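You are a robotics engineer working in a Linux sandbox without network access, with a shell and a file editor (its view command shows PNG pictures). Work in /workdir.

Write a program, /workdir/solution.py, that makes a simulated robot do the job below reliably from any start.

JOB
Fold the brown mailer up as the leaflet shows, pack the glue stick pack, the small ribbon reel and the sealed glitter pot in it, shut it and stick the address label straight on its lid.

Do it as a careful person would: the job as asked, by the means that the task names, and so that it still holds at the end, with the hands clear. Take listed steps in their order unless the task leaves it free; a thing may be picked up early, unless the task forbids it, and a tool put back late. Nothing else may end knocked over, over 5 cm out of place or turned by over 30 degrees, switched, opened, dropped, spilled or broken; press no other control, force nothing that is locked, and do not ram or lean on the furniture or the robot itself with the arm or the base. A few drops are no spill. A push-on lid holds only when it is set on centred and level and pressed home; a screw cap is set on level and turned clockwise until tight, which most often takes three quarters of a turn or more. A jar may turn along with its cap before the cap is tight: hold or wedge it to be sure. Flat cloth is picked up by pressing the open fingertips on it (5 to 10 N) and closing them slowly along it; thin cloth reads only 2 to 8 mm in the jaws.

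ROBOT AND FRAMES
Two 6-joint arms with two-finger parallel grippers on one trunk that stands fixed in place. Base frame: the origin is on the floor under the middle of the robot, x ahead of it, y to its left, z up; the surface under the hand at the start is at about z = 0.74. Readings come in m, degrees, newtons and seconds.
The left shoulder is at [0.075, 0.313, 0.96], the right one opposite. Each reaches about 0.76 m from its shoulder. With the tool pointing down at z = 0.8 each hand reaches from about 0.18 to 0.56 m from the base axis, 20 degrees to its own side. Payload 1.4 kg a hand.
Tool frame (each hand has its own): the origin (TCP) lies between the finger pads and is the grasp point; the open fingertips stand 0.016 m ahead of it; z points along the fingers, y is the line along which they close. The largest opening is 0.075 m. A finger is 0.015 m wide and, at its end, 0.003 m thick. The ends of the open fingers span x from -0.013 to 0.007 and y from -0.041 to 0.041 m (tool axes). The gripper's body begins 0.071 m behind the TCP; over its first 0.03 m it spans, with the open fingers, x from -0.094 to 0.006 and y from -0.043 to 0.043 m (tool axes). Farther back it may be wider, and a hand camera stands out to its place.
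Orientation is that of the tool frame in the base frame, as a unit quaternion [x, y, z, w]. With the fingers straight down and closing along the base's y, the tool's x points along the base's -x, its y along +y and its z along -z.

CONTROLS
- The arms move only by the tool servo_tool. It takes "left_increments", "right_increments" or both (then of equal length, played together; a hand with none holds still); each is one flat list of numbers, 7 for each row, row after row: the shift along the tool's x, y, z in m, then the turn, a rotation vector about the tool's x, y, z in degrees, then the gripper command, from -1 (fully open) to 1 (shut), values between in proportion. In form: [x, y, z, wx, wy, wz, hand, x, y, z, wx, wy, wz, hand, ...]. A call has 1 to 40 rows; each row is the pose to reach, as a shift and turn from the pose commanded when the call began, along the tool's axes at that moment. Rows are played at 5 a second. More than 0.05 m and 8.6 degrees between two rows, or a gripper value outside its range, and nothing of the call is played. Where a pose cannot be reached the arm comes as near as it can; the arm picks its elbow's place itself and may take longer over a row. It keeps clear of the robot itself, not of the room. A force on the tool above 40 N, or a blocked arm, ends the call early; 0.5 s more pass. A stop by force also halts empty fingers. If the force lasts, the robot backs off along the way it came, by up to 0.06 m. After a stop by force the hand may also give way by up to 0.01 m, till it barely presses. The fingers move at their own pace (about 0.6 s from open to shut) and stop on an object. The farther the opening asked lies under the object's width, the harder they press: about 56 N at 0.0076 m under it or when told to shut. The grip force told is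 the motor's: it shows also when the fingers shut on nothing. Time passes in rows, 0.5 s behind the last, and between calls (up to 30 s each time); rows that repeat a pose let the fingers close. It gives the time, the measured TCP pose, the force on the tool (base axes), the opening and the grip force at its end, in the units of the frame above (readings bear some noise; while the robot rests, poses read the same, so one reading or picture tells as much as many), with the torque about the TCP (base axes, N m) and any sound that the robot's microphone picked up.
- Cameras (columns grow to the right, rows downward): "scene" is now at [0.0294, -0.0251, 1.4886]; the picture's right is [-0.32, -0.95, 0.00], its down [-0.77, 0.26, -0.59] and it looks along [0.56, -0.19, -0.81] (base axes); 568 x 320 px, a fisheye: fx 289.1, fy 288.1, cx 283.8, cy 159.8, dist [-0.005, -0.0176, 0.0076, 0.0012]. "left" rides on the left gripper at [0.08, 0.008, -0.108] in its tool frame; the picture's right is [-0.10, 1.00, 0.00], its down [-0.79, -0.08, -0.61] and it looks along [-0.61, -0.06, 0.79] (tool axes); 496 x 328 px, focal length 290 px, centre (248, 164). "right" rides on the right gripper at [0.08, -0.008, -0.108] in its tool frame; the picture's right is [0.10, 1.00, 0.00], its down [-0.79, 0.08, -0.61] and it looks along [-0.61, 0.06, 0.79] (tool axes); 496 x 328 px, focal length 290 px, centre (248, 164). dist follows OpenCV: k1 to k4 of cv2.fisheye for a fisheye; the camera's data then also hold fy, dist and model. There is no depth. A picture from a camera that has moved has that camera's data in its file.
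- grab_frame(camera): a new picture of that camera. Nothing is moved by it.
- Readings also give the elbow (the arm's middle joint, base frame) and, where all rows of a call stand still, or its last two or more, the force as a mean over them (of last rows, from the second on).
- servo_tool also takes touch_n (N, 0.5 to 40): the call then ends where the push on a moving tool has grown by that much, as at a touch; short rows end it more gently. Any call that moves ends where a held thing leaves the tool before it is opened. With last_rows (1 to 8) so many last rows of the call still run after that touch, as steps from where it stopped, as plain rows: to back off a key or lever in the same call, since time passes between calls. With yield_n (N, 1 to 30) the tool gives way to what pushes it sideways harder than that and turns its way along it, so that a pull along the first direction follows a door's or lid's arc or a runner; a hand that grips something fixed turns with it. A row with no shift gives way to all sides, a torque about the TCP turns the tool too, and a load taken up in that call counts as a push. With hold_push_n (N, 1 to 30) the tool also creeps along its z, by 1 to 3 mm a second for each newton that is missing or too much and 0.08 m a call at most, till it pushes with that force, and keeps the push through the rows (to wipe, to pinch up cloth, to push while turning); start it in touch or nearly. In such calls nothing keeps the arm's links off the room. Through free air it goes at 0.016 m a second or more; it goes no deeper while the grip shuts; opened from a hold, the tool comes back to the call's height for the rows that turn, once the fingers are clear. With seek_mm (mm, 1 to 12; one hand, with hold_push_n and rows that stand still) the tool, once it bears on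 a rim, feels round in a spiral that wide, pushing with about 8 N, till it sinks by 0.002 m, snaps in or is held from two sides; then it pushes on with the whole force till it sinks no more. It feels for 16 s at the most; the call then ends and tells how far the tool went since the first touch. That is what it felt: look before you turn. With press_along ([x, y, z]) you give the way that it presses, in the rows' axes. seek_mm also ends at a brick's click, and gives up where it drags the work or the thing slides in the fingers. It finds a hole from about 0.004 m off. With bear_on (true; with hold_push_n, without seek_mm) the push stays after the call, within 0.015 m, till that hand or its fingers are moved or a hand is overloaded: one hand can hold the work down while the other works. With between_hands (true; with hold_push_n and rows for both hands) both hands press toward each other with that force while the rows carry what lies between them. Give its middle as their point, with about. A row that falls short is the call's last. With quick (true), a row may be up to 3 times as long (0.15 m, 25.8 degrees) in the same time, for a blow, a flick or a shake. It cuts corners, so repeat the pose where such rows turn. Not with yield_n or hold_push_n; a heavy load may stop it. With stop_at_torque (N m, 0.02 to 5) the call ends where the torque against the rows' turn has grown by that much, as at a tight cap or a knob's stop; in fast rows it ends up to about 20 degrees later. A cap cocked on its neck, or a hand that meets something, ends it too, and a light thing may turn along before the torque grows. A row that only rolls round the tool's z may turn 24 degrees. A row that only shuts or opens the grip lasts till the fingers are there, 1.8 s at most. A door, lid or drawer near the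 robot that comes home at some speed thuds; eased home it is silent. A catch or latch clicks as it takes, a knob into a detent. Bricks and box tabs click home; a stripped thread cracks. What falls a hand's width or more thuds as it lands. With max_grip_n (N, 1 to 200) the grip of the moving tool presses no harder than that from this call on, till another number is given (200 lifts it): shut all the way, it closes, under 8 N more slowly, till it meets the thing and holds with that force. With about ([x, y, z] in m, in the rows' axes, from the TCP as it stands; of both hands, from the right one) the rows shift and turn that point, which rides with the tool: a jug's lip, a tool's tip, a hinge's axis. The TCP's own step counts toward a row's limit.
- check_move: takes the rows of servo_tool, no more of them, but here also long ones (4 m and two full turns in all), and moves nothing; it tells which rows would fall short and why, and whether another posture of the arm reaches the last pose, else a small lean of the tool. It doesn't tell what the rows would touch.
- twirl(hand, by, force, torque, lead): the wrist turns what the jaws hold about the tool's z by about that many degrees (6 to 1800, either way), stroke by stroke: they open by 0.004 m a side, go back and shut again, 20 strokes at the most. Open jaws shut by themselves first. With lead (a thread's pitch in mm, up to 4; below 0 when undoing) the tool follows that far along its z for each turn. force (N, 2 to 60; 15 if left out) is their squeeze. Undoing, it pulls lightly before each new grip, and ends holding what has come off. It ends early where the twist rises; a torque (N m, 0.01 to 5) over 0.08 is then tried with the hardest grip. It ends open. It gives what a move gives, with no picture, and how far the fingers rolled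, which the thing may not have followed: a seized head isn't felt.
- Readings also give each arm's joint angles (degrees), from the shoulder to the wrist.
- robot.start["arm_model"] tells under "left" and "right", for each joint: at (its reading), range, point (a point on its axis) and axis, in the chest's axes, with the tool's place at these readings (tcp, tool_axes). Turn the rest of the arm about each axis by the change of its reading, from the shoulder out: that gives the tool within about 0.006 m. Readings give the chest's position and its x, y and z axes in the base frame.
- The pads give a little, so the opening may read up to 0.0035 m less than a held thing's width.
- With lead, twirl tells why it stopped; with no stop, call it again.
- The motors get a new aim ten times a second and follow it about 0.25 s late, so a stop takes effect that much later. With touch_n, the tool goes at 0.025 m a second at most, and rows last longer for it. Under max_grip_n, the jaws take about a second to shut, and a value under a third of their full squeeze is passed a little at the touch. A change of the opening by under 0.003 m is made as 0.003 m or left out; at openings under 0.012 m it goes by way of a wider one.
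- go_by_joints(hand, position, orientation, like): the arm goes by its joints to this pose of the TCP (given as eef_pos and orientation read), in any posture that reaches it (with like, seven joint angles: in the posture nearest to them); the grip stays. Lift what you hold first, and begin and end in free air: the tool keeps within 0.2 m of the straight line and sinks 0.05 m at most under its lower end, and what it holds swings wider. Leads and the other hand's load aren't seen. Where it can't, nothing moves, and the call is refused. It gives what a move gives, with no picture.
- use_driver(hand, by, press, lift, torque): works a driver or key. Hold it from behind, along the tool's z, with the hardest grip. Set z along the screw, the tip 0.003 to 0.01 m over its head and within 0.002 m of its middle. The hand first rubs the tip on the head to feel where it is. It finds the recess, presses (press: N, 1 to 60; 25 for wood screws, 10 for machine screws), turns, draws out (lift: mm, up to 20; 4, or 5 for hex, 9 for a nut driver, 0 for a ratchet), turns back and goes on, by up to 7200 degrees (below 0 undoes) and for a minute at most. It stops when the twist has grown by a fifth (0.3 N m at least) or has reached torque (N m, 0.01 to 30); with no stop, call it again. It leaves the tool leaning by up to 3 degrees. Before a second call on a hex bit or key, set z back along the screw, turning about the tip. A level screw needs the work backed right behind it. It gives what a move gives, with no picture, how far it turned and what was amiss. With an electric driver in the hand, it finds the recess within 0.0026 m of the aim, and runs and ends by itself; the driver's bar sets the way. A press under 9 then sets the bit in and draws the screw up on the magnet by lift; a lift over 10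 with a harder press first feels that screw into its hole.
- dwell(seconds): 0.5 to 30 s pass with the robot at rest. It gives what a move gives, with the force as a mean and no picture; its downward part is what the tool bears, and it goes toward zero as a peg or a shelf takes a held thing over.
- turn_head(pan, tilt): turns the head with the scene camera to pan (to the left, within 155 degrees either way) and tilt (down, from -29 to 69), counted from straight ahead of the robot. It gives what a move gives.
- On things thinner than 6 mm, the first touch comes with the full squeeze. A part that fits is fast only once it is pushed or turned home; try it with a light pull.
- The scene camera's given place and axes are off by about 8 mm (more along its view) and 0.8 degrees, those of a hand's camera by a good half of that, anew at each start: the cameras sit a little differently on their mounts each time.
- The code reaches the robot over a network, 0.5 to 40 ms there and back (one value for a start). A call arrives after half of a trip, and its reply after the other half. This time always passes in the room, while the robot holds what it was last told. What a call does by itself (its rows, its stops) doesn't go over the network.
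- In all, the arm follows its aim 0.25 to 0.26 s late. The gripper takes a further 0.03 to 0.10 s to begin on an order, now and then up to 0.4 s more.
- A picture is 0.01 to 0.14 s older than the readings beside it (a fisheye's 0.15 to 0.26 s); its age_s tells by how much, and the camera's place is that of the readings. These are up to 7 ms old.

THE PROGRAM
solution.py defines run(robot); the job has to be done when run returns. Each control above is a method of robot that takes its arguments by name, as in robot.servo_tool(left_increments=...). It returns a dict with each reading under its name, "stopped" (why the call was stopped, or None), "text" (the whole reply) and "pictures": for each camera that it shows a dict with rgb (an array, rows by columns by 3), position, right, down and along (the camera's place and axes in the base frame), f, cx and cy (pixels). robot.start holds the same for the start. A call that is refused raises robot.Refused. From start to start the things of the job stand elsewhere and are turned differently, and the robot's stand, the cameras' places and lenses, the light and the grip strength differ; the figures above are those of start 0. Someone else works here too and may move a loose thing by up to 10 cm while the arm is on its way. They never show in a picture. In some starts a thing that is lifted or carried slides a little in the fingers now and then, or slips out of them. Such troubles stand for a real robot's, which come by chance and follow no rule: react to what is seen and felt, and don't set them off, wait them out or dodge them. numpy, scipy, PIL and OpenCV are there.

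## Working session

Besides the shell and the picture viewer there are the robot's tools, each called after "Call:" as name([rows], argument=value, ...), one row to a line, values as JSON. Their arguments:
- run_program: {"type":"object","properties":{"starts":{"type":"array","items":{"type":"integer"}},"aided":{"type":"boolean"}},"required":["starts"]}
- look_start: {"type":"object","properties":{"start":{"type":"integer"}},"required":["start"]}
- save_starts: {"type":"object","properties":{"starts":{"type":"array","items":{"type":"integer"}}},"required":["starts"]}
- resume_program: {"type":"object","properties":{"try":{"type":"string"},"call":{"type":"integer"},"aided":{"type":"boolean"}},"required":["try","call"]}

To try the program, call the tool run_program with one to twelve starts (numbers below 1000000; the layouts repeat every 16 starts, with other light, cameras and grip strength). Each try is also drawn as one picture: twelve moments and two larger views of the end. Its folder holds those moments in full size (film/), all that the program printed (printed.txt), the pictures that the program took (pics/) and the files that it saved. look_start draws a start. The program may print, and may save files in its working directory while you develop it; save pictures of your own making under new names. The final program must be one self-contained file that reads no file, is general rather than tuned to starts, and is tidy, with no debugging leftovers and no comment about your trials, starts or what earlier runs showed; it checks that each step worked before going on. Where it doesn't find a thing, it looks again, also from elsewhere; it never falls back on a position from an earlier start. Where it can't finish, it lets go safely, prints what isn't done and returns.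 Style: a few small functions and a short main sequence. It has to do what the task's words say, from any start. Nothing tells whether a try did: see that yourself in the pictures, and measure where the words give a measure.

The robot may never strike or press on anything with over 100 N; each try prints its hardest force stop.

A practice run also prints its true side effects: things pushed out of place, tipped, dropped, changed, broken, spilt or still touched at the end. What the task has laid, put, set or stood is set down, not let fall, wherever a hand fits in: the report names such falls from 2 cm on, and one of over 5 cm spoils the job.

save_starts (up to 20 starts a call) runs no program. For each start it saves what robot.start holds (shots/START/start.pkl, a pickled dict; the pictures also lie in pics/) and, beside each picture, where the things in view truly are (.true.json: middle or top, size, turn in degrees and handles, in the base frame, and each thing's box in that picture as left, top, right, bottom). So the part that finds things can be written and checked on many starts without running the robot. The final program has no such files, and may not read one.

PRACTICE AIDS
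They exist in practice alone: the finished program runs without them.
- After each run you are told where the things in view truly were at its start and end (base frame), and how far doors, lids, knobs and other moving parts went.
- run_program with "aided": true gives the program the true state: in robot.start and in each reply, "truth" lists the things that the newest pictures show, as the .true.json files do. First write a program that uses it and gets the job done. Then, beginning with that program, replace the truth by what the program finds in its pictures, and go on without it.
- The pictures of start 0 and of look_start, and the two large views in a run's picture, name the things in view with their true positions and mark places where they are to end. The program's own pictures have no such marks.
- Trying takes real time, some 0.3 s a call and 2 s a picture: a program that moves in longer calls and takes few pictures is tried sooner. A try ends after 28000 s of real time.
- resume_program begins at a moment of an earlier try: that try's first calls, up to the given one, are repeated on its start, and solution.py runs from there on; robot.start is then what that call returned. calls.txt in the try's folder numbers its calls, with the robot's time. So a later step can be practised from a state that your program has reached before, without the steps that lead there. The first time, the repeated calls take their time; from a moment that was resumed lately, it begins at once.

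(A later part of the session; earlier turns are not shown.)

```bash
cd /workdir && cat src/60_shift.py src/70_fold.py
```

```text
# ---------------------------------------------------------------- sliding the blank about

class Room:
    """Where the table is free, from a picture of it with the flat blank."""
    CELL, CORNER = 0.004, np.array([0.1, -0.6])

    def __init__(self, state, view):
        cells = np.stack(np.meshgrid(np.arange(190), np.arange(300), indexing='ij'), -1) * self.CELL + self.CORNER
        table, camera, mailer = np.dstack([cells, np.full(cells.shape[:2], TABLE)]), true_camera(state, view)[0], Place(state[POSE])
        pixels = project(view.picture, camera, table)
        light = np.log(np.nan_to_num(sample(view.light, pixels)) + 10)
        tint = np.nan_to_num(sample(view.brown / (view.light + 10), pixels))
        hidden = cv2.dilate(np.uint8(panel_at((table - mailer.origin) @ mailer.axes) >= 0), np.ones((7, 7))) > 0
        hidden |= behind_arms(state, view, camera[0], table.reshape(-1, 3)).reshape(hidden.shape)
        middle = ~hidden & (np.linalg.norm(cells - [0.45, -0.05], axis=2) < 0.25)
        plain = (np.abs(tint - np.median(tint[middle])) < 0.1) & (np.abs(light - np.median(light[middle])) < 0.5)
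        plain &= np.hypot(*np.gradient(cv2.GaussianBlur(light, (0, 0), 0.7))) < 0.05
        on_table = (plain & ~hidden)[:, 75:225].sum(1) > 0.4 * (~hidden)[:, 75:225].sum(1)
        first = min(60, np.convolve(on_table, np.ones(6), 'valid').argmax())
        taken = ~plain & ~hidden
        taken[:first + 4] = False
        taken = cv2.morphologyEx(np.uint8(taken), cv2.MORPH_OPEN, np.ones((2, 2)))
        self.edge = self.CORNER[0] + first * self.CELL
        self.distance = (cv2.distanceTransform(1 - taken, cv2.DIST_L2, 5) - cv2.distanceTransform(taken, cv2.DIST_L2, 5)) * self.CELL

    def clearance(self, points):
        cell = np.int32(np.clip((points[..., :2] - self.CORNER) / self.CELL + 0.5, 0, np.array(self.distance.shape) - 1))
        return self.distance[cell[..., 0], cell[..., 1]]

    def gap(self, balls):
        """How far these balls stay from what stands about: the label's feeder on the right, low things on the left."""
        above = balls[:, 2] - TABLE - np.where(balls[:, 1] < 0, 0.078, 0.04)
        return (np.hypot(np.maximum(0, self.clearance(balls)), np.maximum(0, above)) - balls[:, 3]).min()

    def place_for(self, outline, wish, nearest):
        """The pose like the one wished, and no nearer than an x, at which these points (u, v) are clear of other things."""
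        places = np.array([(x, y) for x in np.arange(max(nearest, self.edge + 0.07), 0.45, 0.005) for y in np.arange(-0.16, 0.08, 0.005)])
        lack = np.maximum(0, 0.02 - self.clearance(places[:, None] + outline @ spin(wish[2] * Z)[:2, :2].T))
        return np.r_[places[np.argmin(np.linalg.norm(places - wish[:2], axis=1) + 20 * lack.mean(1) + 5 * lack.max(1))], wish[2]]


OUTER = np.flatnonzero(np.all([panel_at(RIM_POINT + 0.02 * RIM_OUT @ spin(a * Z)) < 0 for a in (-50, 0, 50)], axis=0))
CENTRE = np.r_[np.argwhere(PANEL_MAP >= 0).mean(0)[::-1] / 1000 - 0.3, 0]
DRAG_RADIUS = 0.115  # the mean distance of the blank's friction from its centre


def followed(poses, changes):
    """Poses, or points, after changes that are given in the poses' own axes."""
    shift = (changes[..., 0] + 1j * changes[..., 1]) * np.exp(1j * np.radians(poses[..., 2]))
    return poses + np.stack(np.broadcast_arrays(shift.real, shift.imag, changes[..., 2]), -1)


def strokes():
    """Pushes on the rim of the flat blank: the changes of its pose and the fingertip's path, in its axes at the outset."""
    changes, paths = [], []
    for k in OUTER[::3]:
        for push in -RIM_OUT[k] @ np.array([spin(a * Z) for a in (-10, 0, 10)]):
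            lever = np.cross(RIM_POINT[k] - CENTRE, push)[2] + 1e-6
            pole = CENTRE + np.cross(Z, push) * DRAG_RADIUS ** 2 / lever
            reach = np.linalg.norm(RIM_POINT[k] - pole) * np.sign(lever)
            for length in (length for length in (0.025, 0.05, 0.08, 0.12, 0.17, 0.23) if length < 0.09 + abs(lever)):
                changes.append(followed(pole + np.outer(np.linspace(0, np.degrees(length / reach), 7), Z), -pole))
                point = RIM_POINT[k] * [1, 1, 0]
                paths.append(np.vstack([point + 0.014 * RIM_OUT[k], followed(changes[-1], point + 0.004 * RIM_OUT[k])]))
    return np.array(changes), np.array(paths)


def misses(poses, goal):
    """How far poses are from the goal, with a degree of yaw counted as 1.5 mm."""
    return np.hypot(np.linalg.norm((followed(poses, CENTRE) - followed(goal, CENTRE))[..., :2], axis=-1), 0.0015 * wrap(poses[..., 2] - goal[2]))


def lean_for(hand, tips):
    """How far a tool has to lean to reach these points of the table."""
    return np.interp(np.linalg.norm(tips[..., :2] - shoulder(hand)[:2], axis=-1), (0.43, 0.6, 0.62), (0, 40, 90))


def stroke_costs(room, pose, changes, paths):
    """What speaks against each stroke: other things in the way, the table's edge, and a leaning finger that would dig in."""
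    rims, tips = followed(followed(pose, changes[:, ::2, None]), RIM_POINT[OUTER[::3]] * [1, 1, 0]), followed(pose, paths)[..., :2]
    clear = np.minimum(room.clearance(rims), rims[..., 0] - STAND[0]).min(2)
    pushes, awkward = unit(np.gradient(tips, axis=1)), []
    for hand in SIDE:
        lean = lean_for(hand, tips).max(1)
        awkward.append((lean > 40) | (sind(lean) * (pushes * unit(tips - shoulder(hand)[:2])).sum(2).max(1) > 0.3))
    barred = np.all(awkward, axis=0) | (room.clearance(tips).min(1) < 0.035) | (tips[..., 0].min(1) < max(room.edge + 0.02, 0.25))
    return barred + 10 * np.maximum(0, np.minimum(0.01, clear[:, 0]) - clear.min(1))


def stroke_ways(rig, path):
    """A hand and its ways along this path on the table; None if neither can follow it."""
    tips = followed(rig.known.pose, path) * [1, 1, 0] + TABLE * Z
    for hand in sorted(SIDE, key=lambda hand: lean_for(hand, tips).max()):
        for roll in 90, -90:
            ways = [touching(tip, from_shoulder(hand, tip, min(40, lean_for(hand, tips).max()), 0, roll), force=1.8 * push - 1.5 * Z, step=0.006)
                    for tip, push in zip(tips, unit(np.gradient(tips, axis=0)))]
            if (all(way.R[:, 2] @ (way.force * [1, 1, 0]) < 0.6 and rig.room.gap(hand_balls(*way[:3])[2:]) > 0.008 for way in ways)
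                    and rig.reaches(hand, [raised(ways[0], 0.03), ways[0], ways[4], ways[-1], raised(ways[-1], 0.03)])):
                return hand, ways


def best_stroke(rig, goal, changes, paths):
    """The hand and the ways for the best first of two strokes toward the goal, and the pose after it."""
    ends, costs = followed(rig.known.pose, changes[:, -1]), stroke_costs(rig.room, rig.known.pose, changes, paths)
    tried, plans = [], []
    for k in np.argsort(costs + misses(ends, goal)):
        if len(plans) < 16 and costs[k] < 1 and all(misses(end, ends[k]) > 0.2 * misses(rig.known.pose, ends[k]) + 0.005 for end in tried):
            plan = stroke_ways(rig, paths[k])
            if plan:
                later = misses(followed(ends[k], changes[::3, -1]), goal) + stroke_costs(rig.room, ends[k], changes[::3], paths[::3])
                plans.append((costs[k] + 0.3 * misses(ends[k], goal) + min(misses(ends[k], goal), later.min() + 0.01), *plan, ends[k]))
                tried.append(ends[k])
    if not plans:
        raise Trouble('the blank is out of reach')
    return min(plans, key=lambda plan: plan[0])[1:]


def turn_flat_blank(rig, goal):
    """Push the blank by its rim till it lies near the goal."""
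    pushes = strokes()
    for count in range(12):
        if misses(rig.known.pose, goal) < 0.018 + 0.002 * count:
            return
        hand, ways, end = best_stroke(rig, goal, *pushes)
        come_down(rig, {hand: ways[0]})
        rig.move({hand: [raised(ways[0], -0.003)._replace(step=0.004)]})
        floor = (rig.pose(hand)[0] - ways[0].tip) * Z
        rig.known.reset(POSE, end, (0.01, 0.01, 5))
        rig.move({hand: [way._replace(tip=way.tip + floor) for way in ways]})
        let_go(rig, {hand: ways[-1]}, 0.06)
        park(rig, hand)
        locate(rig)
    raise Trouble('the blank could not be turned')


# ---------------------------------------------------------------- bending creases

class Hinge:
    """A point of a crease, with the directions of its panel when flat and when folded square."""

    def __init__(self, rig, crease, at=0., angles=None):
        panel, known = PANELS[crease], rig.known
        R, t, _ = fold(known.pose, [(angles or {}).get(name, known.angle(name)) for name in CREASES])
        R, t = R[NAMES.index(panel.parent)], t[NAMES.index(panel.parent)]
        self.point = R @ (panel.crease + at * np.abs(np.cross(panel.way, Z))) + t
        self.flat, self.square = R @ panel.way, R @ Z
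        self.crease, self.length = crease, np.ptp(panel.outline @ np.cross(panel.way, Z))

    def along(self, angle):
        return cosd(angle) * self.flat + sind(angle) * self.square

    def push(self, angle, radius, R, effort=1., gap=0., opening=0.):
        """The way in which a fingertip holds the panel at this angle from its outer side; of open fingers, the rear one."""
        normal = self.along(angle + 90)
        force = effort * CREASE_STIFFNESS * self.length * (0.45 * angle + 5.5) / radius * normal
        way = touching(self.point + radius * self.along(angle) - (HALF_CARD + gap) * normal, R, normal, force)
        return way._replace(tip=way.tip - (opening / 2 + 0.003 * (opening > 0)) * self.outer(R), opening=opening)

    def outer(self, R):
        return R[:, 1] * np.sign(R[:, 1] @ self.flat)


CREASE_STIFFNESS = 0.0367  # N m per degree of spring-back and metre of crease
LEANING = 76               # the back wall rests at this angle till the side walls are rolled
KEPT = 0.6                 # the part of a bend that stays after it has been held


def bear(rig, hand, way, direction):
    """Push on along a direction till the soft arm has truly come to this way."""
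    extra = 0.
    for _ in range(3):
        lack = (way.tip + FLEX * way.force - rig.pose(hand)[0]) @ direction
        if abs(lack) < 0.0015:
            break
        extra = np.clip(extra + 1.2 * lack, -0.025, 0.025)
        rig.move({hand: [way._replace(tip=way.tip + extra * direction)]})


def edge_way(hinge, angle, height=0., radius=0.156, force=0 * Z, step=0.012):
    """The way that puts the outer finger's pad at the front edge of the blank, as that turns about the back crease."""
    R = frame(-Z - np.tan(np.radians(6)) * hinge.flat, np.cross(Z, hinge.flat))
    return Way(hinge.point + radius * hinge.along(angle) + (height - HALF_CARD) * Z - 0.015 * hinge.outer(R), R, 0.03, force, step)


def lift_edge(rig, hinge, newtons, top=60):
    """Press a pad against the edge and lead it up by friction; hold it there and let it spring back. Tells whether it came along."""
    way = lambda *args, **options: edge_way(hinge, *args, **options)
    rig.arrive({'left': [way(0, 0.09, 0.168, step=0.04), way(0, 0.012, 0.168, step=0.04)]})
    rig.move({'left': [way(0, -0.005, 0.168, step=0.004)]})
    floor = (rig.pose('left')[0] - way(0).tip)[2]
    held = lambda angle, lift, part=1: way(angle, floor, force=part * (lift * hinge.along(angle + 90) - newtons * hinge.along(angle)))
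    ways = [way(0, floor, 0.168), way(0, floor - 0.001, 0.152, step=0.004), held(0, -1)]
    rig.move({'left': ways + [held(angle, 0.27 * newtons * min(1, angle / 20)) for angle in range(10, top + 1, 10)]})
    lifted = np.linalg.norm(rig.pose('left')[0] - way(0, floor, 0).tip) > 0.142
    if lifted:
        rig.wait(6)
    ways, off = [held(top * part, 2, easing) for part, easing in ((0.87, 0.7), (0.73, 0.4), (KEPT, 0))], way(KEPT * top, 0, 0.171)
    rig.arrive({'left': (ways if lifted else []) + [off, raised(off, 0.03)]})
    return lifted


def start_back_wall(rig):
    """Hold the back wall down and lift the blank's front edge, which leaves the base standing off the table."""
    mailer, hinge = rig.mailer(), Hinge(rig, 'back', 0.03)
    hinge.flat = -hinge.flat
    hold = touching(mailer.at(0.03, 0.085, 0.003), mailer.tool(0, 30, 0))
    come_down(rig, {'right': hold})
    for newtons in 8, 8, 9, 7.5:
        try:
            press(rig, 'right', hold, 18)
            if rig.known.angle('back') > 18 or lift_edge(rig, hinge, newtons):
                break
        except Trouble:
            retreat(rig, 'left')
    let_go(rig, {'right': hold})
    rig.known.expect('back', 27, 8)


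def bend(rig, hand, hinge, way, start, top, seconds=10):
    """Lead a panel along these ways to the top angle, hold it there, and let it spring back."""
    rig.move({hand: [way(angle, effort=min(1, (angle - start + 5) / 25)) for angle in np.linspace(start, top, 12)]})
    bear(rig, hand, way(top), hinge.along(top + 90))
    rig.wait(seconds)
    ways = [way(top - (1 - KEPT) * top * part, effort=1 - part) for part in np.linspace(0.2, 1, 5)]
    ways.append(way(KEPT * top, effort=0, gap=0.015))
    rig.arrive({hand: [*ways, backed(ways[-1], 0.07)]})
    rig.known.expect(hinge.crease, KEPT * top, 6)


def bend_back_wall(rig, top=147):
    """Hold the base and push the back wall over from behind."""
    hold = touching(rig.mailer().at(0, -0.035, 0.003), rig.mailer().tool(0, -52, 0))
    come_down(rig, {'left': hold}, 0.12)
    press(rig, 'left', hold, 13)
    mailer, hinge, now = locate(rig), Hinge(rig, 'back'), rig.known.angle('back')

    def way(angle, effort=1., gap=0.):
        radius = np.interp(angle, (45, 70, 90, 110, 135), (0.18, 0.115, 0.09, 0.07, 0.056))
        R = mailer.tool(0, np.interp(angle, (38, 58, 112), (40, 62, 10)), 0)
        push = hinge.push(angle, radius, R, effort * np.interp(angle, (138, 148), (1, 1.7)), gap)
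        return push._replace(force=push.force - np.interp(angle, (130, 145), (0.35, 0.1)) * np.linalg.norm(push.force) * hinge.along(angle))

    first = way(now, effort=0, gap=0.023)
    rig.arrive({'right': [backed(first, 0.12), backed(first, 0.04), first]})
    bend(rig, 'right', hinge, way, now, top)
    rig.arrive({'left': [hold._replace(step=0.02), backed(hold, 0.06)]})
    rig.known.expect('lid', 0, 4)
    for hand in SIDE:
        rig.known.expect(f'{hand} back ear', -25, 4)


def start_front_wall(rig):
    """Put a finger under the front wall while the base stands off the table, press the base down and lift the wall a little."""
    mailer, hinge = rig.mailer(), Hinge(rig, 'front', 0.03)
    hold = touching(mailer.at(0.03, 0.01, 0.003), mailer.tool(0, 25, 0))
    under, lifting = (hinge.push(angle, 0.036, mailer.tool(0, -46, 0), effort) for angle, effort in ((32, 0), (40, 0.9)))
    rig.arrive({'left': [backed(under, 0.12), backed(under, 0.06), under], 'right': [raised(hold, h) for h in (0.09, 0.05, 0.03)]})
    press(rig, 'right', hold, 18)
    rig.move({'left': [lifting]})
    bear(rig, 'left', lifting, hinge.along(130))
    rig.wait(1)
    rig.arrive({'left': [under, backed(under, 0.07)]})
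    let_go(rig, {'right': hold})
    rig.known.expect('front', 23, 6)


def carry(rig, goal):
    """Take the mailer by its standing flap and slide it to the goal."""
    start, back = rig.known.pose, rig.known.angle('back')
    places = [Place(pose) for pose in np.linspace(start, [*goal[:2], start[2] + wrap(goal[2] - start[2])], 7)]
    ways = [Way(place.at(0, 0.0515 + 0.177 * cosd(back), 0.177), place.tool(38, 0, 0), step=0.015) for place in places]
    first, last = ways[0]._replace(opening=OPEN), ways[-1]._replace(opening=0.04)
    rig.arrive({'right': [backed(first, 0.05), first]})
    if rig.grip('right', 0) < 0.001:
        raise Trouble('the flap was missed')
    rig.move({'right': [way._replace(tip=way.tip + 0.004 * Z) for way in ways] + ways[-1:]})
    rig.grip('right', last.opening)
    rig.arrive({'right': [backed(last, 0.05)]})
    rig.known.reset(POSE, goal, (0.006, 0.006, 4))
    park(rig, 'right')


def nudge(rig, hand, hinge, radius, R, end):
    """Push a wall to an angle at which the friction of its crease will keep it."""
    start = rig.known.angle(hinge.crease)
    sense = np.sign(end - start)

    def way(angle, gap=0., moment=0.):
        normal = sense * hinge.along(angle + 90)
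        return touching(hinge.point + radius * hinge.along(angle) - (HALF_CARD + gap) * normal, R, normal, moment / radius * normal)

    first, last = way(start, 0.024), way(end, 0, 0.12)
    rig.arrive({hand: [backed(first, 0.06), first]})
    rig.move({hand: [way(start), last]})
    rig.arrive({hand: [first, backed(first, 0.06)]})
    rig.known.expect(hinge.crease, end, 3)


def lean_lid(rig):
    hold = hold_base(rig, 'left', 12)
    nudge(rig, 'right', Hinge(rig, 'back', 0.05), 0.13, rig.mailer().tool(42, -30, 0), LEANING)
    let_go(rig, {'left': hold})


def bend_front_wall(rig, top=146):
    """Hold the base and push the front wall over with the pad of an open hand."""
    mailer, hinge, now = rig.mailer(), Hinge(rig, 'front', 0.065), rig.known.angle('front')
    hold = touching(mailer.at(0.082, 0.022, 0.003), mailer.tool(32, -3, 179))

    def way(angle, **options):
        push = hinge.push(angle, 0.042, mailer.tool(-32, -28, 180), opening=np.interp(angle, (40, 110), (0.05, 0.02)), **options)
        return push._replace(tip=push.tip + 0.011 * (hinge.along(angle) - hinge.along(max(angle, 62))))

    first = way(now, effort=0)
    first = first._replace(tip=first.tip + 0.012 * hinge.flat)
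    entry = [hold._replace(tip=hold.tip + mailer.axes @ shift) for shift in ((0.04, -0.02, 0.11), (0.008, -0.012, 0.045), (0, 0, 0.012))]
    rig.arrive({'right': entry, 'left': [raised(first, h) for h in (0.1, 0.05, 0.02)]})
    press(rig, 'right', hold, 20)
    rig.move({'left': [first._replace(step=0.004)]})
    bend(rig, 'left', hinge, way, now, top)
    rig.arrive({'right': [hold._replace(step=0.02), *entry[1::-1]]})
    for hand in SIDE:
        rig.known.expect(f'{hand} front ear', -17, 4)


def hold_base(rig, hand, newtons=18):
    """Press the middle of the base down, from the hand's own side."""
    mailer = rig.mailer(hand)
    hold = touching(mailer.at(0.02, 0.005, 0.003), mailer.tool(35, -20, -10))
    come_down(rig, {hand: hold})
    return press(rig, hand, hold, newtons)


def bend_ear(rig, hand, wall, top=148):
    """Push an ear round its crease, low down so that its wall isn't bent back."""
    mailer, ear = rig.mailer(hand), f'{hand} {wall} ear'
    hinge, now = Hinge(rig, ear, 0.061 if wall == 'back' else -0.061), rig.known.angle(ear)
    tools = ((35, 0, 260), (30, -33, 207)) if wall == 'back' else ((16, -20, 220), (31, 4, 210))

    def way(angle, effort=1., gap=0.):
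        push = hinge.push(angle, 0.036, mailer.tool(*between(angle, (-25, 140), tools)), 0.65 * effort, gap)
        return push._replace(force=push.force - effort * (angle > 90) * Z)

    first = way(now, effort=0, gap=0.016)
    rig.arrive({hand: [backed(first, 0.1), backed(first, 0.04), first]})
    bend(rig, hand, hinge, way, now, top)


def square_walls(rig):
    """Push the back and front walls upright against their ears, with the base held."""
    mailer = rig.mailer()
    beside = Way(mailer.at(0.17, 0.02, 0.16), mailer.tool(40, 0, 0))
    rig.arrive({'right': [beside]})
    nudge(rig, 'right', Hinge(rig, 'back', 0.108), 0.112, beside.R, 97)
    rig.arrive({'right': [beside]})
    nudge(rig, 'right', Hinge(rig, 'front', 0.068), 0.044, mailer.tool(30, -14, 0), 96)
    for wall in 'front', 'back':
        rig.known.expect(wall, 89, 2)
```

```bash
cd /workdir && cat src/75_sides.py src/80_lid.py src/85_pack.py
```

```text
# ---------------------------------------------------------------- rolling the side walls

def jaws(mailer, inner, outer, push=(0, 0), v=-11, forward=29):
    """The way that puts the two fingertips at these places (u, w, in mm) and pushes with this force (u, w)."""
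    (u, w), (du, dw) = np.add(inner, outer) / 2000, np.subtract(outer, inner)
    return Way(mailer.at(u, v / 1000, w), mailer.tool(np.degrees(np.arctan2(-dw, du)), -forward, 270), np.hypot(du, dw) / 1000,
               push[0] * mailer.u + push[1] * Z, 0.01)


def start_side(rig, hand):
    """Hold a side wall down and tip the mailer toward it by the front wall, which leaves the side standing off the table."""
    mailer, lifter, hinge = rig.mailer(hand), OTHER[hand], Hinge(rig, f'{hand} outer')
    hold = touching(mailer.at(0.13, -0.025, 0.003), mailer.tool(25, -32, 270))
    turns = [spin(angle * np.cross(Z, mailer.u)) for angle in np.linspace(0, 40, 6)]
    for lean in 40, 47:
        tip, R = mailer.at(-0.045, -0.0515, 0.033), mailer.tool(-lean, 0, 180)
        ways = [Way(hinge.point + turn @ (tip - hinge.point), turn @ R, step=0.015) for turn in turns]
        if rig.reaches(lifter, ways):
            break
    beside = ways[0]._replace(opening=0.035)
    rig.arrive({hand: [raised(hold, 0.09), raised(hold, 0.012)], lifter: [raised(beside, 0.07), beside]})
    press(rig, hand, hold, 15)
    if rig.grip(lifter, 0) < 0.001:
        raise Trouble('the front wall was missed')
    rig.move({lifter: [way._replace(force=Z) for way in ways]})
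    rig.wait(10)
    rig.move({lifter: ways[:2:-1]})
    let_go(rig, {hand: hold})
    rig.move({lifter: ways[2::-1]})
    rig.grip(lifter, beside.opening)
    let_go(rig, {lifter: beside}, 0.07)
    rig.known.expect(hinge.crease, 23, 5)


def raise_side(rig, hand):
    """Put a pad under the edge of the side wall and lift it nearly upright."""
    over = lambda mailer: Way(mailer.at(0.176, -0.02, 0.012), mailer.tool(8, -20, 270), 0.06)
    rig.arrive({hand: [raised(over(rig.mailer(hand)), 0.09)]})
    rig.glance(hand)
    mailer, hinge = rig.mailer(hand), Hinge(rig, f'{hand} outer', -0.02)

    def way(angle, lean, opening, newtons=1.5):
        R, normal = mailer.tool(lean, -20, 270), hinge.along(angle + 90)
        pad = hinge.point + 0.092 * hinge.along(angle) - (HALF_CARD + 0.0165 * np.tan(np.radians(max(0, 90 - lean - angle)))) * normal
        return Way(pad - opening / 2 * hinge.outer(R), R, opening, newtons * normal, 0.012)

    rig.arrive({hand: [raised(over(mailer), 0.012)]})
    rig.move({hand: [way(22, 22, 0.06, 0), way(30, 32, 0.055), way(45, 35, 0.045), way(60, 25, 0.035), way(78, 5, 0.03), way(60, 25, 0.03, 0.5)]})


def crease_top(rig, hand):
    """Take the inner wall up to the outer one between the jaws, and bend the stiff crease there alone."""
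    mailer, hinge = rig.mailer(hand), Hinge(rig, f'{hand} outer', -0.024)

    def way(outer, top, depth, opening=0., newtons=0.):
        tip = hinge.point + 0.053 * hinge.along(outer) + depth * hinge.along(outer + top)
        return Way(tip, mailer.tool(90 - outer - top, -20, 270), opening, newtons * hinge.along(outer + 90), 0.01)

    rig.move({hand: [way(42, 4, 0.03, 0.03), way(42, 2, 0.0025, 0.03)]})
    if rig.grip(hand, 0) < 0.001:
        raise Trouble('the side wall was missed')
    for outer, top, n in (34, 20, -1.5), (24, 45, -2.5), (14, 78, -2.5):
        rig.move({hand: [way(outer, top, 0.003, 0, n)]})
    rig.move({hand: [way(40, 42, 0.003)]})
    rig.grip(hand, 0.025)
    rig.arrive({hand: [way(40, 42, 0.07, 0.025)]})
    rig.known.expect(f'{hand} outer', 40, 5)
    rig.known.expect(f'{hand} top', 42, 3)


def roll_side(rig, hand):
    """Lead the inner wall over the ears and down, till its foot is between the jaws."""
    mailer = rig.mailer(hand)
    way = lambda *args: jaws(mailer, *args)
    first = way((186, 48), (195, 44))
    rig.arrive({hand: [raised(first, 0.065), first]})
    rig.move({hand: [way((160, 57), (170, 52)), way((135, 74), (153, 66)), way((108, 80), (135, 66), (-1, -0.5)), way((84, 68), (132, 32), (-1, -2))]})
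    for step in (way((68, 70), (107, 36), (-2, -2)), way((54, 68), (91, 38), (-3, -2)), way((49, 52), (91, 30), (-1, -4)),
                 way((49, 30), (91, 22), (0, -3.5)), way((49, 14), (91, 14), (0, -2))):
        rig.move({hand: [step]})
        if (rig.pose(hand)[0] - step.tip) @ mailer.u > 0.02:
            raise Trouble('the side wall jammed')


def seat_tab(rig, hand):
    """Pinch the inner wall's foot to the outer wall, then draw it down so that its tab enters the slot. Tells where the wall stands."""
    mailer, clicks = rig.mailer(hand), rig.clicks
    way = lambda *args: jaws(mailer, *args)
    for push in (6, -7), (7, -9), (5, -11):
        shut, drawn = way((81, 15), (91, 15))._replace(opening=0.), way((81, 13), (97, 13), push)
        step_through(rig, hand, [way((60, 14), (91, 14)), shut])
        wall = (rig.pose(hand)[0] - mailer.origin) @ mailer.u - 0.001
        step_through(rig, hand, [drawn._replace(opening=0.), drawn, way((77, 11), (93, 11))])
        if rig.clicks > clicks:
            break
    last = way((72, 11), (98, 11))
    rig.grip(hand, last.opening)
    rig.arrive({hand: [backed(last, 0.075)]})
    return wall


def click_tab(rig, hand, wall):
    mailer = rig.mailer(hand)
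    top = touching(mailer.at(wall - 0.001, -0.005, 0.058), mailer.tool(0, -29, 270))
    rig.arrive({hand: [raised(top, 0.025), raised(top, 0.012)]})
    press(rig, hand, top, 9)
    let_go(rig, {hand: top}, 0.04)


# ---------------------------------------------------------------- the lid

def hold_middle(rig, hand):
    """Press the base down between the folded wings."""
    mailer = rig.mailer(hand)
    hold = touching(mailer.at(0.003, 0.012, 0.003), mailer.tool(25, -25, 0))
    rig.arrive({hand: [backed(hold, 0.16), backed(hold, 0.07), raised(hold, 0.012)]})
    return press(rig, hand, hold, 18)


def trace(rig, hand, ways):
    """Go through these ways, each time making up for what the soft arm fell short of the one before."""
    extra = 0 * Z
    for way in ways:
        rig.move({hand: [way._replace(tip=way.tip + extra)]})
        extra = np.clip(extra + 0.7 * (way.tip + FLEX * way.force - rig.pose(hand)[0]), -0.02, 0.02)


def bend_wing(rig, hand):
    """Push a wing round with one finger, while the lid leans forward under the push, and pinch it flat against the lid."""
    mailer, wing = rig.mailer(hand), f'{hand} wing'

    def way(angle, opening, effort=0., gap=0.):
        effort *= np.clip((angle - rig.known.angle(wing)) / 25, 0, 1)
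        lean, radius = between(angle, (45, 70, 95, 145), ((11, 0.035), (6, 0.031), (0, 0.029), (0, 0.035)))
        push = Hinge(rig, wing, 0.153, {'lid': rig.known.angle('lid') + lean * min(1, effort)}).push(angle, radius, R, effort, gap)
        return push._replace(tip=push.tip + opening / 2 * R[:, 1] * np.sign(R[:, 1] @ mailer.v), opening=opening, step=0.015)

    for turn in 0, 5, 10:
        R = mailer.tool(45, -0.7 * turn, 180 + 1.4 * turn)
        if rig.reaches(hand, [way(0, 0.05), way(170, 0.)], 6):
            break
    rig.arrive({hand: [backed(way(0, 0.05, gap=0.016), 0.09)]})
    rig.glance(hand)
    rig.arrive({hand: [way(0, 0.05, gap=0.016)]})
    trace(rig, hand, [way(angle, 0.05, effort) for angle, effort in ((15, 1.8), (30, 1.4), (43, 1.2), (56, 1), (70, 0.9), (85, 0.8), (100, 0.7))])
    step_through(rig, hand, [way(120, 0.04, 0.4), way(145, 0.028), way(165, 0.014), way(168, 0.)])
    last = way(85, 0.05, gap=0.012)
    step_through(rig, hand, [way(145, 0.03), way(115, 0.045), last])
    rig.arrive({hand: [backed(last, 0.08)]})
    rig.known.expect(wing, 90, 3)


def hold_wall(rig, hand, newtons):
    """Press on the top of a side wall, clear of the lid."""
    aim = lambda mailer: touching(mailer.at(0.086, -0.02, 0.056), mailer.tool(32, -10, 270))
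    rig.arrive({hand: [backed(aim(rig.mailer(hand)), 0.1), backed(aim(rig.mailer(hand)), 0.05)]})
    rig.glance(hand)
    hold = aim(rig.mailer(hand))
    rig.arrive({hand: [raised(hold, 0.012)]})
    rig.move({hand: [hold._replace(step=0.004), raised(hold, -0.004)._replace(step=0.004), hold._replace(force=-newtons * Z, step=0.012)]})
    if rig.pose(hand)[0][2] < hold.tip[2] - 0.02:
        raise Trouble('the finger slid off the side wall')
    return hold._replace(force=-newtons * Z, step=0.012)


def tilted(mailer, forward):
    """A tool that closes along v and leans to its own side, turned forward about the lid's crease."""
    return spin(forward * np.cross(mailer.v, Z)) @ mailer.tool(34, 0, 0)


def bend_flap(rig, hand):
    """Take the tuck flap between the jaws and turn it forward, while the lid leans back to make room for the arm."""
    def way(lid, flap, effort=0., opening=0.):
        hinge = Hinge(rig, 'flap', 0, {'lid': lid})
        return Way(hinge.point + 0.012 * hinge.along(flap), tilted(rig.mailer(hand), lid + flap), opening, -4 * effort * hinge.square, 0.015)

    first, last = way(0, 0, opening=0.04), way(-40, 57, opening=0.03)
    rig.arrive({hand: [backed(first, 0.06), first]})
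    if rig.grip(hand, 0) < 0.001:
        raise Trouble('the flap was missed')
    rig.move({hand: [way(0, 20, 0.7), way(-15, 60, 1), way(-42, 85, 1), way(-70, 100, 1)]})
    rig.wait(10)
    rig.move({hand: [way(-55, 80, 0.5), last._replace(opening=0.)]})
    rig.grip(hand, last.opening)
    rig.arrive({hand: [backed(last, 0.08)]})
    rig.known.expect('lid', -36, 5)
    rig.known.expect('flap', 57, 6)


def astride(rig, lid, flap, closing=0., inward=0., gap=0.):
    """The way that puts one fingertip on the flap and the other on the lid, or level behind it, and turns the lid with a force."""
    hinge = Hinge(rig, 'flap', -0.04, {'lid': lid})
    front = hinge.point + 0.034 * hinge.along(flap) - (HALF_CARD + gap) * hinge.along(flap + 90)
    across = hinge.point - 0.025 * hinge.flat - HALF_CARD * hinge.square - front
    across[2] = max(0, across[2])
    R = tilted(rig.mailer(), max(np.degrees(np.arcsin(unit(across)[2])), 5 - 0.6 * lid))
    return Way(front + across / 2 - 0.004 * R[:, 2], R, np.linalg.norm(across), closing * hinge.square - inward * hinge.flat, 0.015)


def tuck_flap(rig):
    """Lower the lid by its flap, pinch the corner between them, and carry it down till the flap is inside the front wall."""
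    way = lambda *args: astride(rig, *args)
    lid, flap = rig.known.angle('lid'), rig.known.angle('flap')
    first = way(lid, flap, 0, 0, 0.012)
    first = first._replace(tip=first.tip + 0.015 * rig.mailer().v, opening=0.03)
    rig.arrive({'right': [backed(first, 0.07), first]})
    lowering = [((lid - 12) / 2, flap + 3, 0.4, 0.2), (-12, 63, 0.5, 0.3), (8, 72, 0.5, 1), (22, 85, 0.5, 1.7), (24, 105, 0, 2.5),
                (27, 122, 0.5, 2.5), (40, 123, 1.5, 2.5), (52, 123, 1.5, 2.5), (62, 123, 1.5, 2.5)]
    trace(rig, 'right', [way(*stage) for stage in lowering if stage[0] > lid or stage[1] > 100])
    step_through(rig, 'right', [way(67, 123, 2.5, 2.5), on_lid(rig, 68, 40, 0.033, 4), on_lid(rig, 69, 20, 0.035, 5), on_lid(rig, 72, 8, 0.05, 6)])


def on_lid(rig, lid, forward, opening, newtons):
    """The way in which the rear fingertip presses the lid down at this angle."""
    hinge, R = Hinge(rig, 'flap', -0.04, {'lid': lid}), tilted(rig.mailer(), forward)
    across = R[:, 1] * np.sign(R[:, 1] @ rig.mailer().v)
    return Way(hinge.point - 0.023 * hinge.flat - HALF_CARD * hinge.square - opening / 2 * across - 0.004 * R[:, 2], R, opening, -newtons * Z, 0.012)


def press_lid(rig):
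    last = on_lid(rig, 90, 8, 0.05, 13)
    step_through(rig, 'right', [on_lid(rig, 82, 8, 0.05, 8), last])
    rig.wait(10)
    let_go(rig, {'right': last}, 0.06)
    rig.known.expect('lid', 91, 3)
    rig.known.expect('flap', 90, 3)


# ---------------------------------------------------------------- packing

BEDS = {PACK.name: (0.0, 0.029), REEL.name: (-0.024, -0.001), POT.name: (0.037, -0.003)}


def search(rig, thing, near, reach):
    """Look for a thing with the scene camera, turned this way and that."""
    for pan, tilt in (0, 62), (25 * np.sign(near[1]), 60), (45 * np.sign(near[1]), 50):
        rig.turn_head(pan, tilt)
        seen = rig.spot('scene', thing, near, reach)
        if seen:
            return seen
    raise Trouble(f'the {thing.name} is not to be seen')


def hovering(thing, way):
    """The way from which the hand's camera sees a thing, clear of the fingers, that is to be taken in this way."""
    return Way(way.tip + way.R @ [0.8 * thing.corners.max() - 0.03, 0, -0.1], way.R, OPEN)


def grasp_of(rig, thing, seen):
    """The way to take an item, with the lowest corner of the fingers just over the table, and the lean of the tool in it."""
    home, opening = np.degrees(np.arctan2(*(shoulder('left') - seen.centre)[1::-1])), min(OPEN, np.ptp(thing.corners[:, 0]) + 0.03)
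    if thing is PACK:
        tools = [(seen.yaw + turn, lean, tilt, abs(lean - 15) / 3 + abs(tilt) / 2) for turn in (-90, 90) for lean in (0, 15, 30) for tilt in (-15, 0, 15)]
    else:
        tools = [(home + turn, lean, 0, abs(lean - 22) / 2 + abs(turn) / 15) for turn in range(-100, 101, 20) for lean in (12, 22, 32)]
    choices = []
    for heading, lean, tilt, cost in tools:
        R = leaning(heading, lean, tilt)
        tip = np.r_[seen.centre[:2] + (0.007 * R[:, 2] + 0.004 * R[:, 0])[:2], TABLE + 0.002 + np.abs(R[2, :2]) @ [0.006, opening / 2]]
        way = Way(tip, R, opening, step=0.012)
        over = hovering(thing, way)
        cost += 200 * max(0, STAND[0] + 0.02 - (over.tip + R @ [0.08, 0, -0.124])[0]) + np.linalg.norm(spin_between(rig.pose('left')[1], R)) / 50
        choices.append((rig.ease('left', [way, over]) - cost, way, lean))
    return max(choices, key=lambda choice: choice[0])[1:]


def watch(rig, thing, seen):
    """Look at an item with the left camera till two pictures show it in the same place."""
    height = seen.centre[2]
    for _ in range(4):
        rig.arrive({'left': [hovering(thing, grasp_of(rig, thing, seen)[0])]})
        before, seen = seen, rig.spot('left', thing, [*seen.centre[:2], height], 0.14)
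        if not seen:
            raise Trouble(f'the {thing.name} is no longer there')
        if np.linalg.norm((seen.centre - before.centre)[:2]) < 0.006 and (thing is not PACK or abs(sind(seen.yaw - before.yaw)) < 0.15):
            break
    return seen


def pick(rig, thing, seen):
    """Take an item with the left hand."""
    way, lean = grasp_of(rig, thing, watch(rig, thing, seen))
    rig.move({'left': [backed(way, 0.05)._replace(step=0.03), raised(way, 0.016)._replace(step=0.012), way._replace(step=0.004)]})
    floor = rig.pose('left')[0][2] - way.tip[2]
    if floor > 0.019:
        raise Trouble(f'a finger landed on the {thing.name}')
    way = way._replace(tip=way.tip + (max(0, floor) + 0.001) * Z)
    rig.move({'left': [way]})
    if not (0.04 if thing is REEL else 0.012) < rig.grip('left', 0, max_grip_n=20) < np.ptp(thing.corners[:, 0]) + 0.009:
        rig.grip('left', way.opening)
        raise Trouble(f'the {thing.name} was missed')
    rig.load['left'] = Load(way, lean)
    rig.arrive({'left': [Way(way.tip + 0.02 * Z, way.R, step=0.015), Way(way.tip + 0.075 * Z, way.R)]})


def lay_in(rig, thing):
    """Bring the held item in over the front wall, feel for the floor clear of those that lie there, and set it down in its place."""
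    mailer, (u, v), lean = rig.mailer(), BEDS[thing.name], rig.load['left'].angle
    R = leaning(rig.known.pose[2] + 180, lean, -18) if thing is PACK else leaning(rig.known.pose[2] + 270, lean)
    way = lambda u, v, w, step, opening=0.: Way(mailer.at(u, v, w), R, opening, step=step)
    rig.arrive({'left': [way(u / 2, -0.08, 0.085, 0.03), way(u / 2, -0.002, 0.082, 0.02), way(u / 2, -0.002, 0.048, 0.012)]})
    if rig.width('left') < 0.01:
        raise Trouble(f'the {thing.name} slipped out')
    for short in 0.014, 0.022:
        rig.move({'left': [way(u, v - short, 0.044, 0.012), way(u, v - short, 0.026, 0.012), way(u, v - short, 0.005, 0.005)]})
        floor = rig.pose('left')[0][2] - TABLE
        if floor < 0.023:
            break
    rig.move({'left': [way(u, v - short, floor + 0.007, 0.005), way(u, v, floor + 0.007, 0.005), way(u, v, floor - 0.002, 0.005)]})
    opening = rig.width('left') + 0.008
    rig.grip('left', opening, max_grip_n=200)
    rig.load.clear()
    rig.arrive({'left': [way(u, v - 0.003, 0.034, 0.012, opening), way(u / 2, -0.01, 0.07, 0.02, opening), way(u / 2, -0.08, 0.09, 0.04, opening)]})
```

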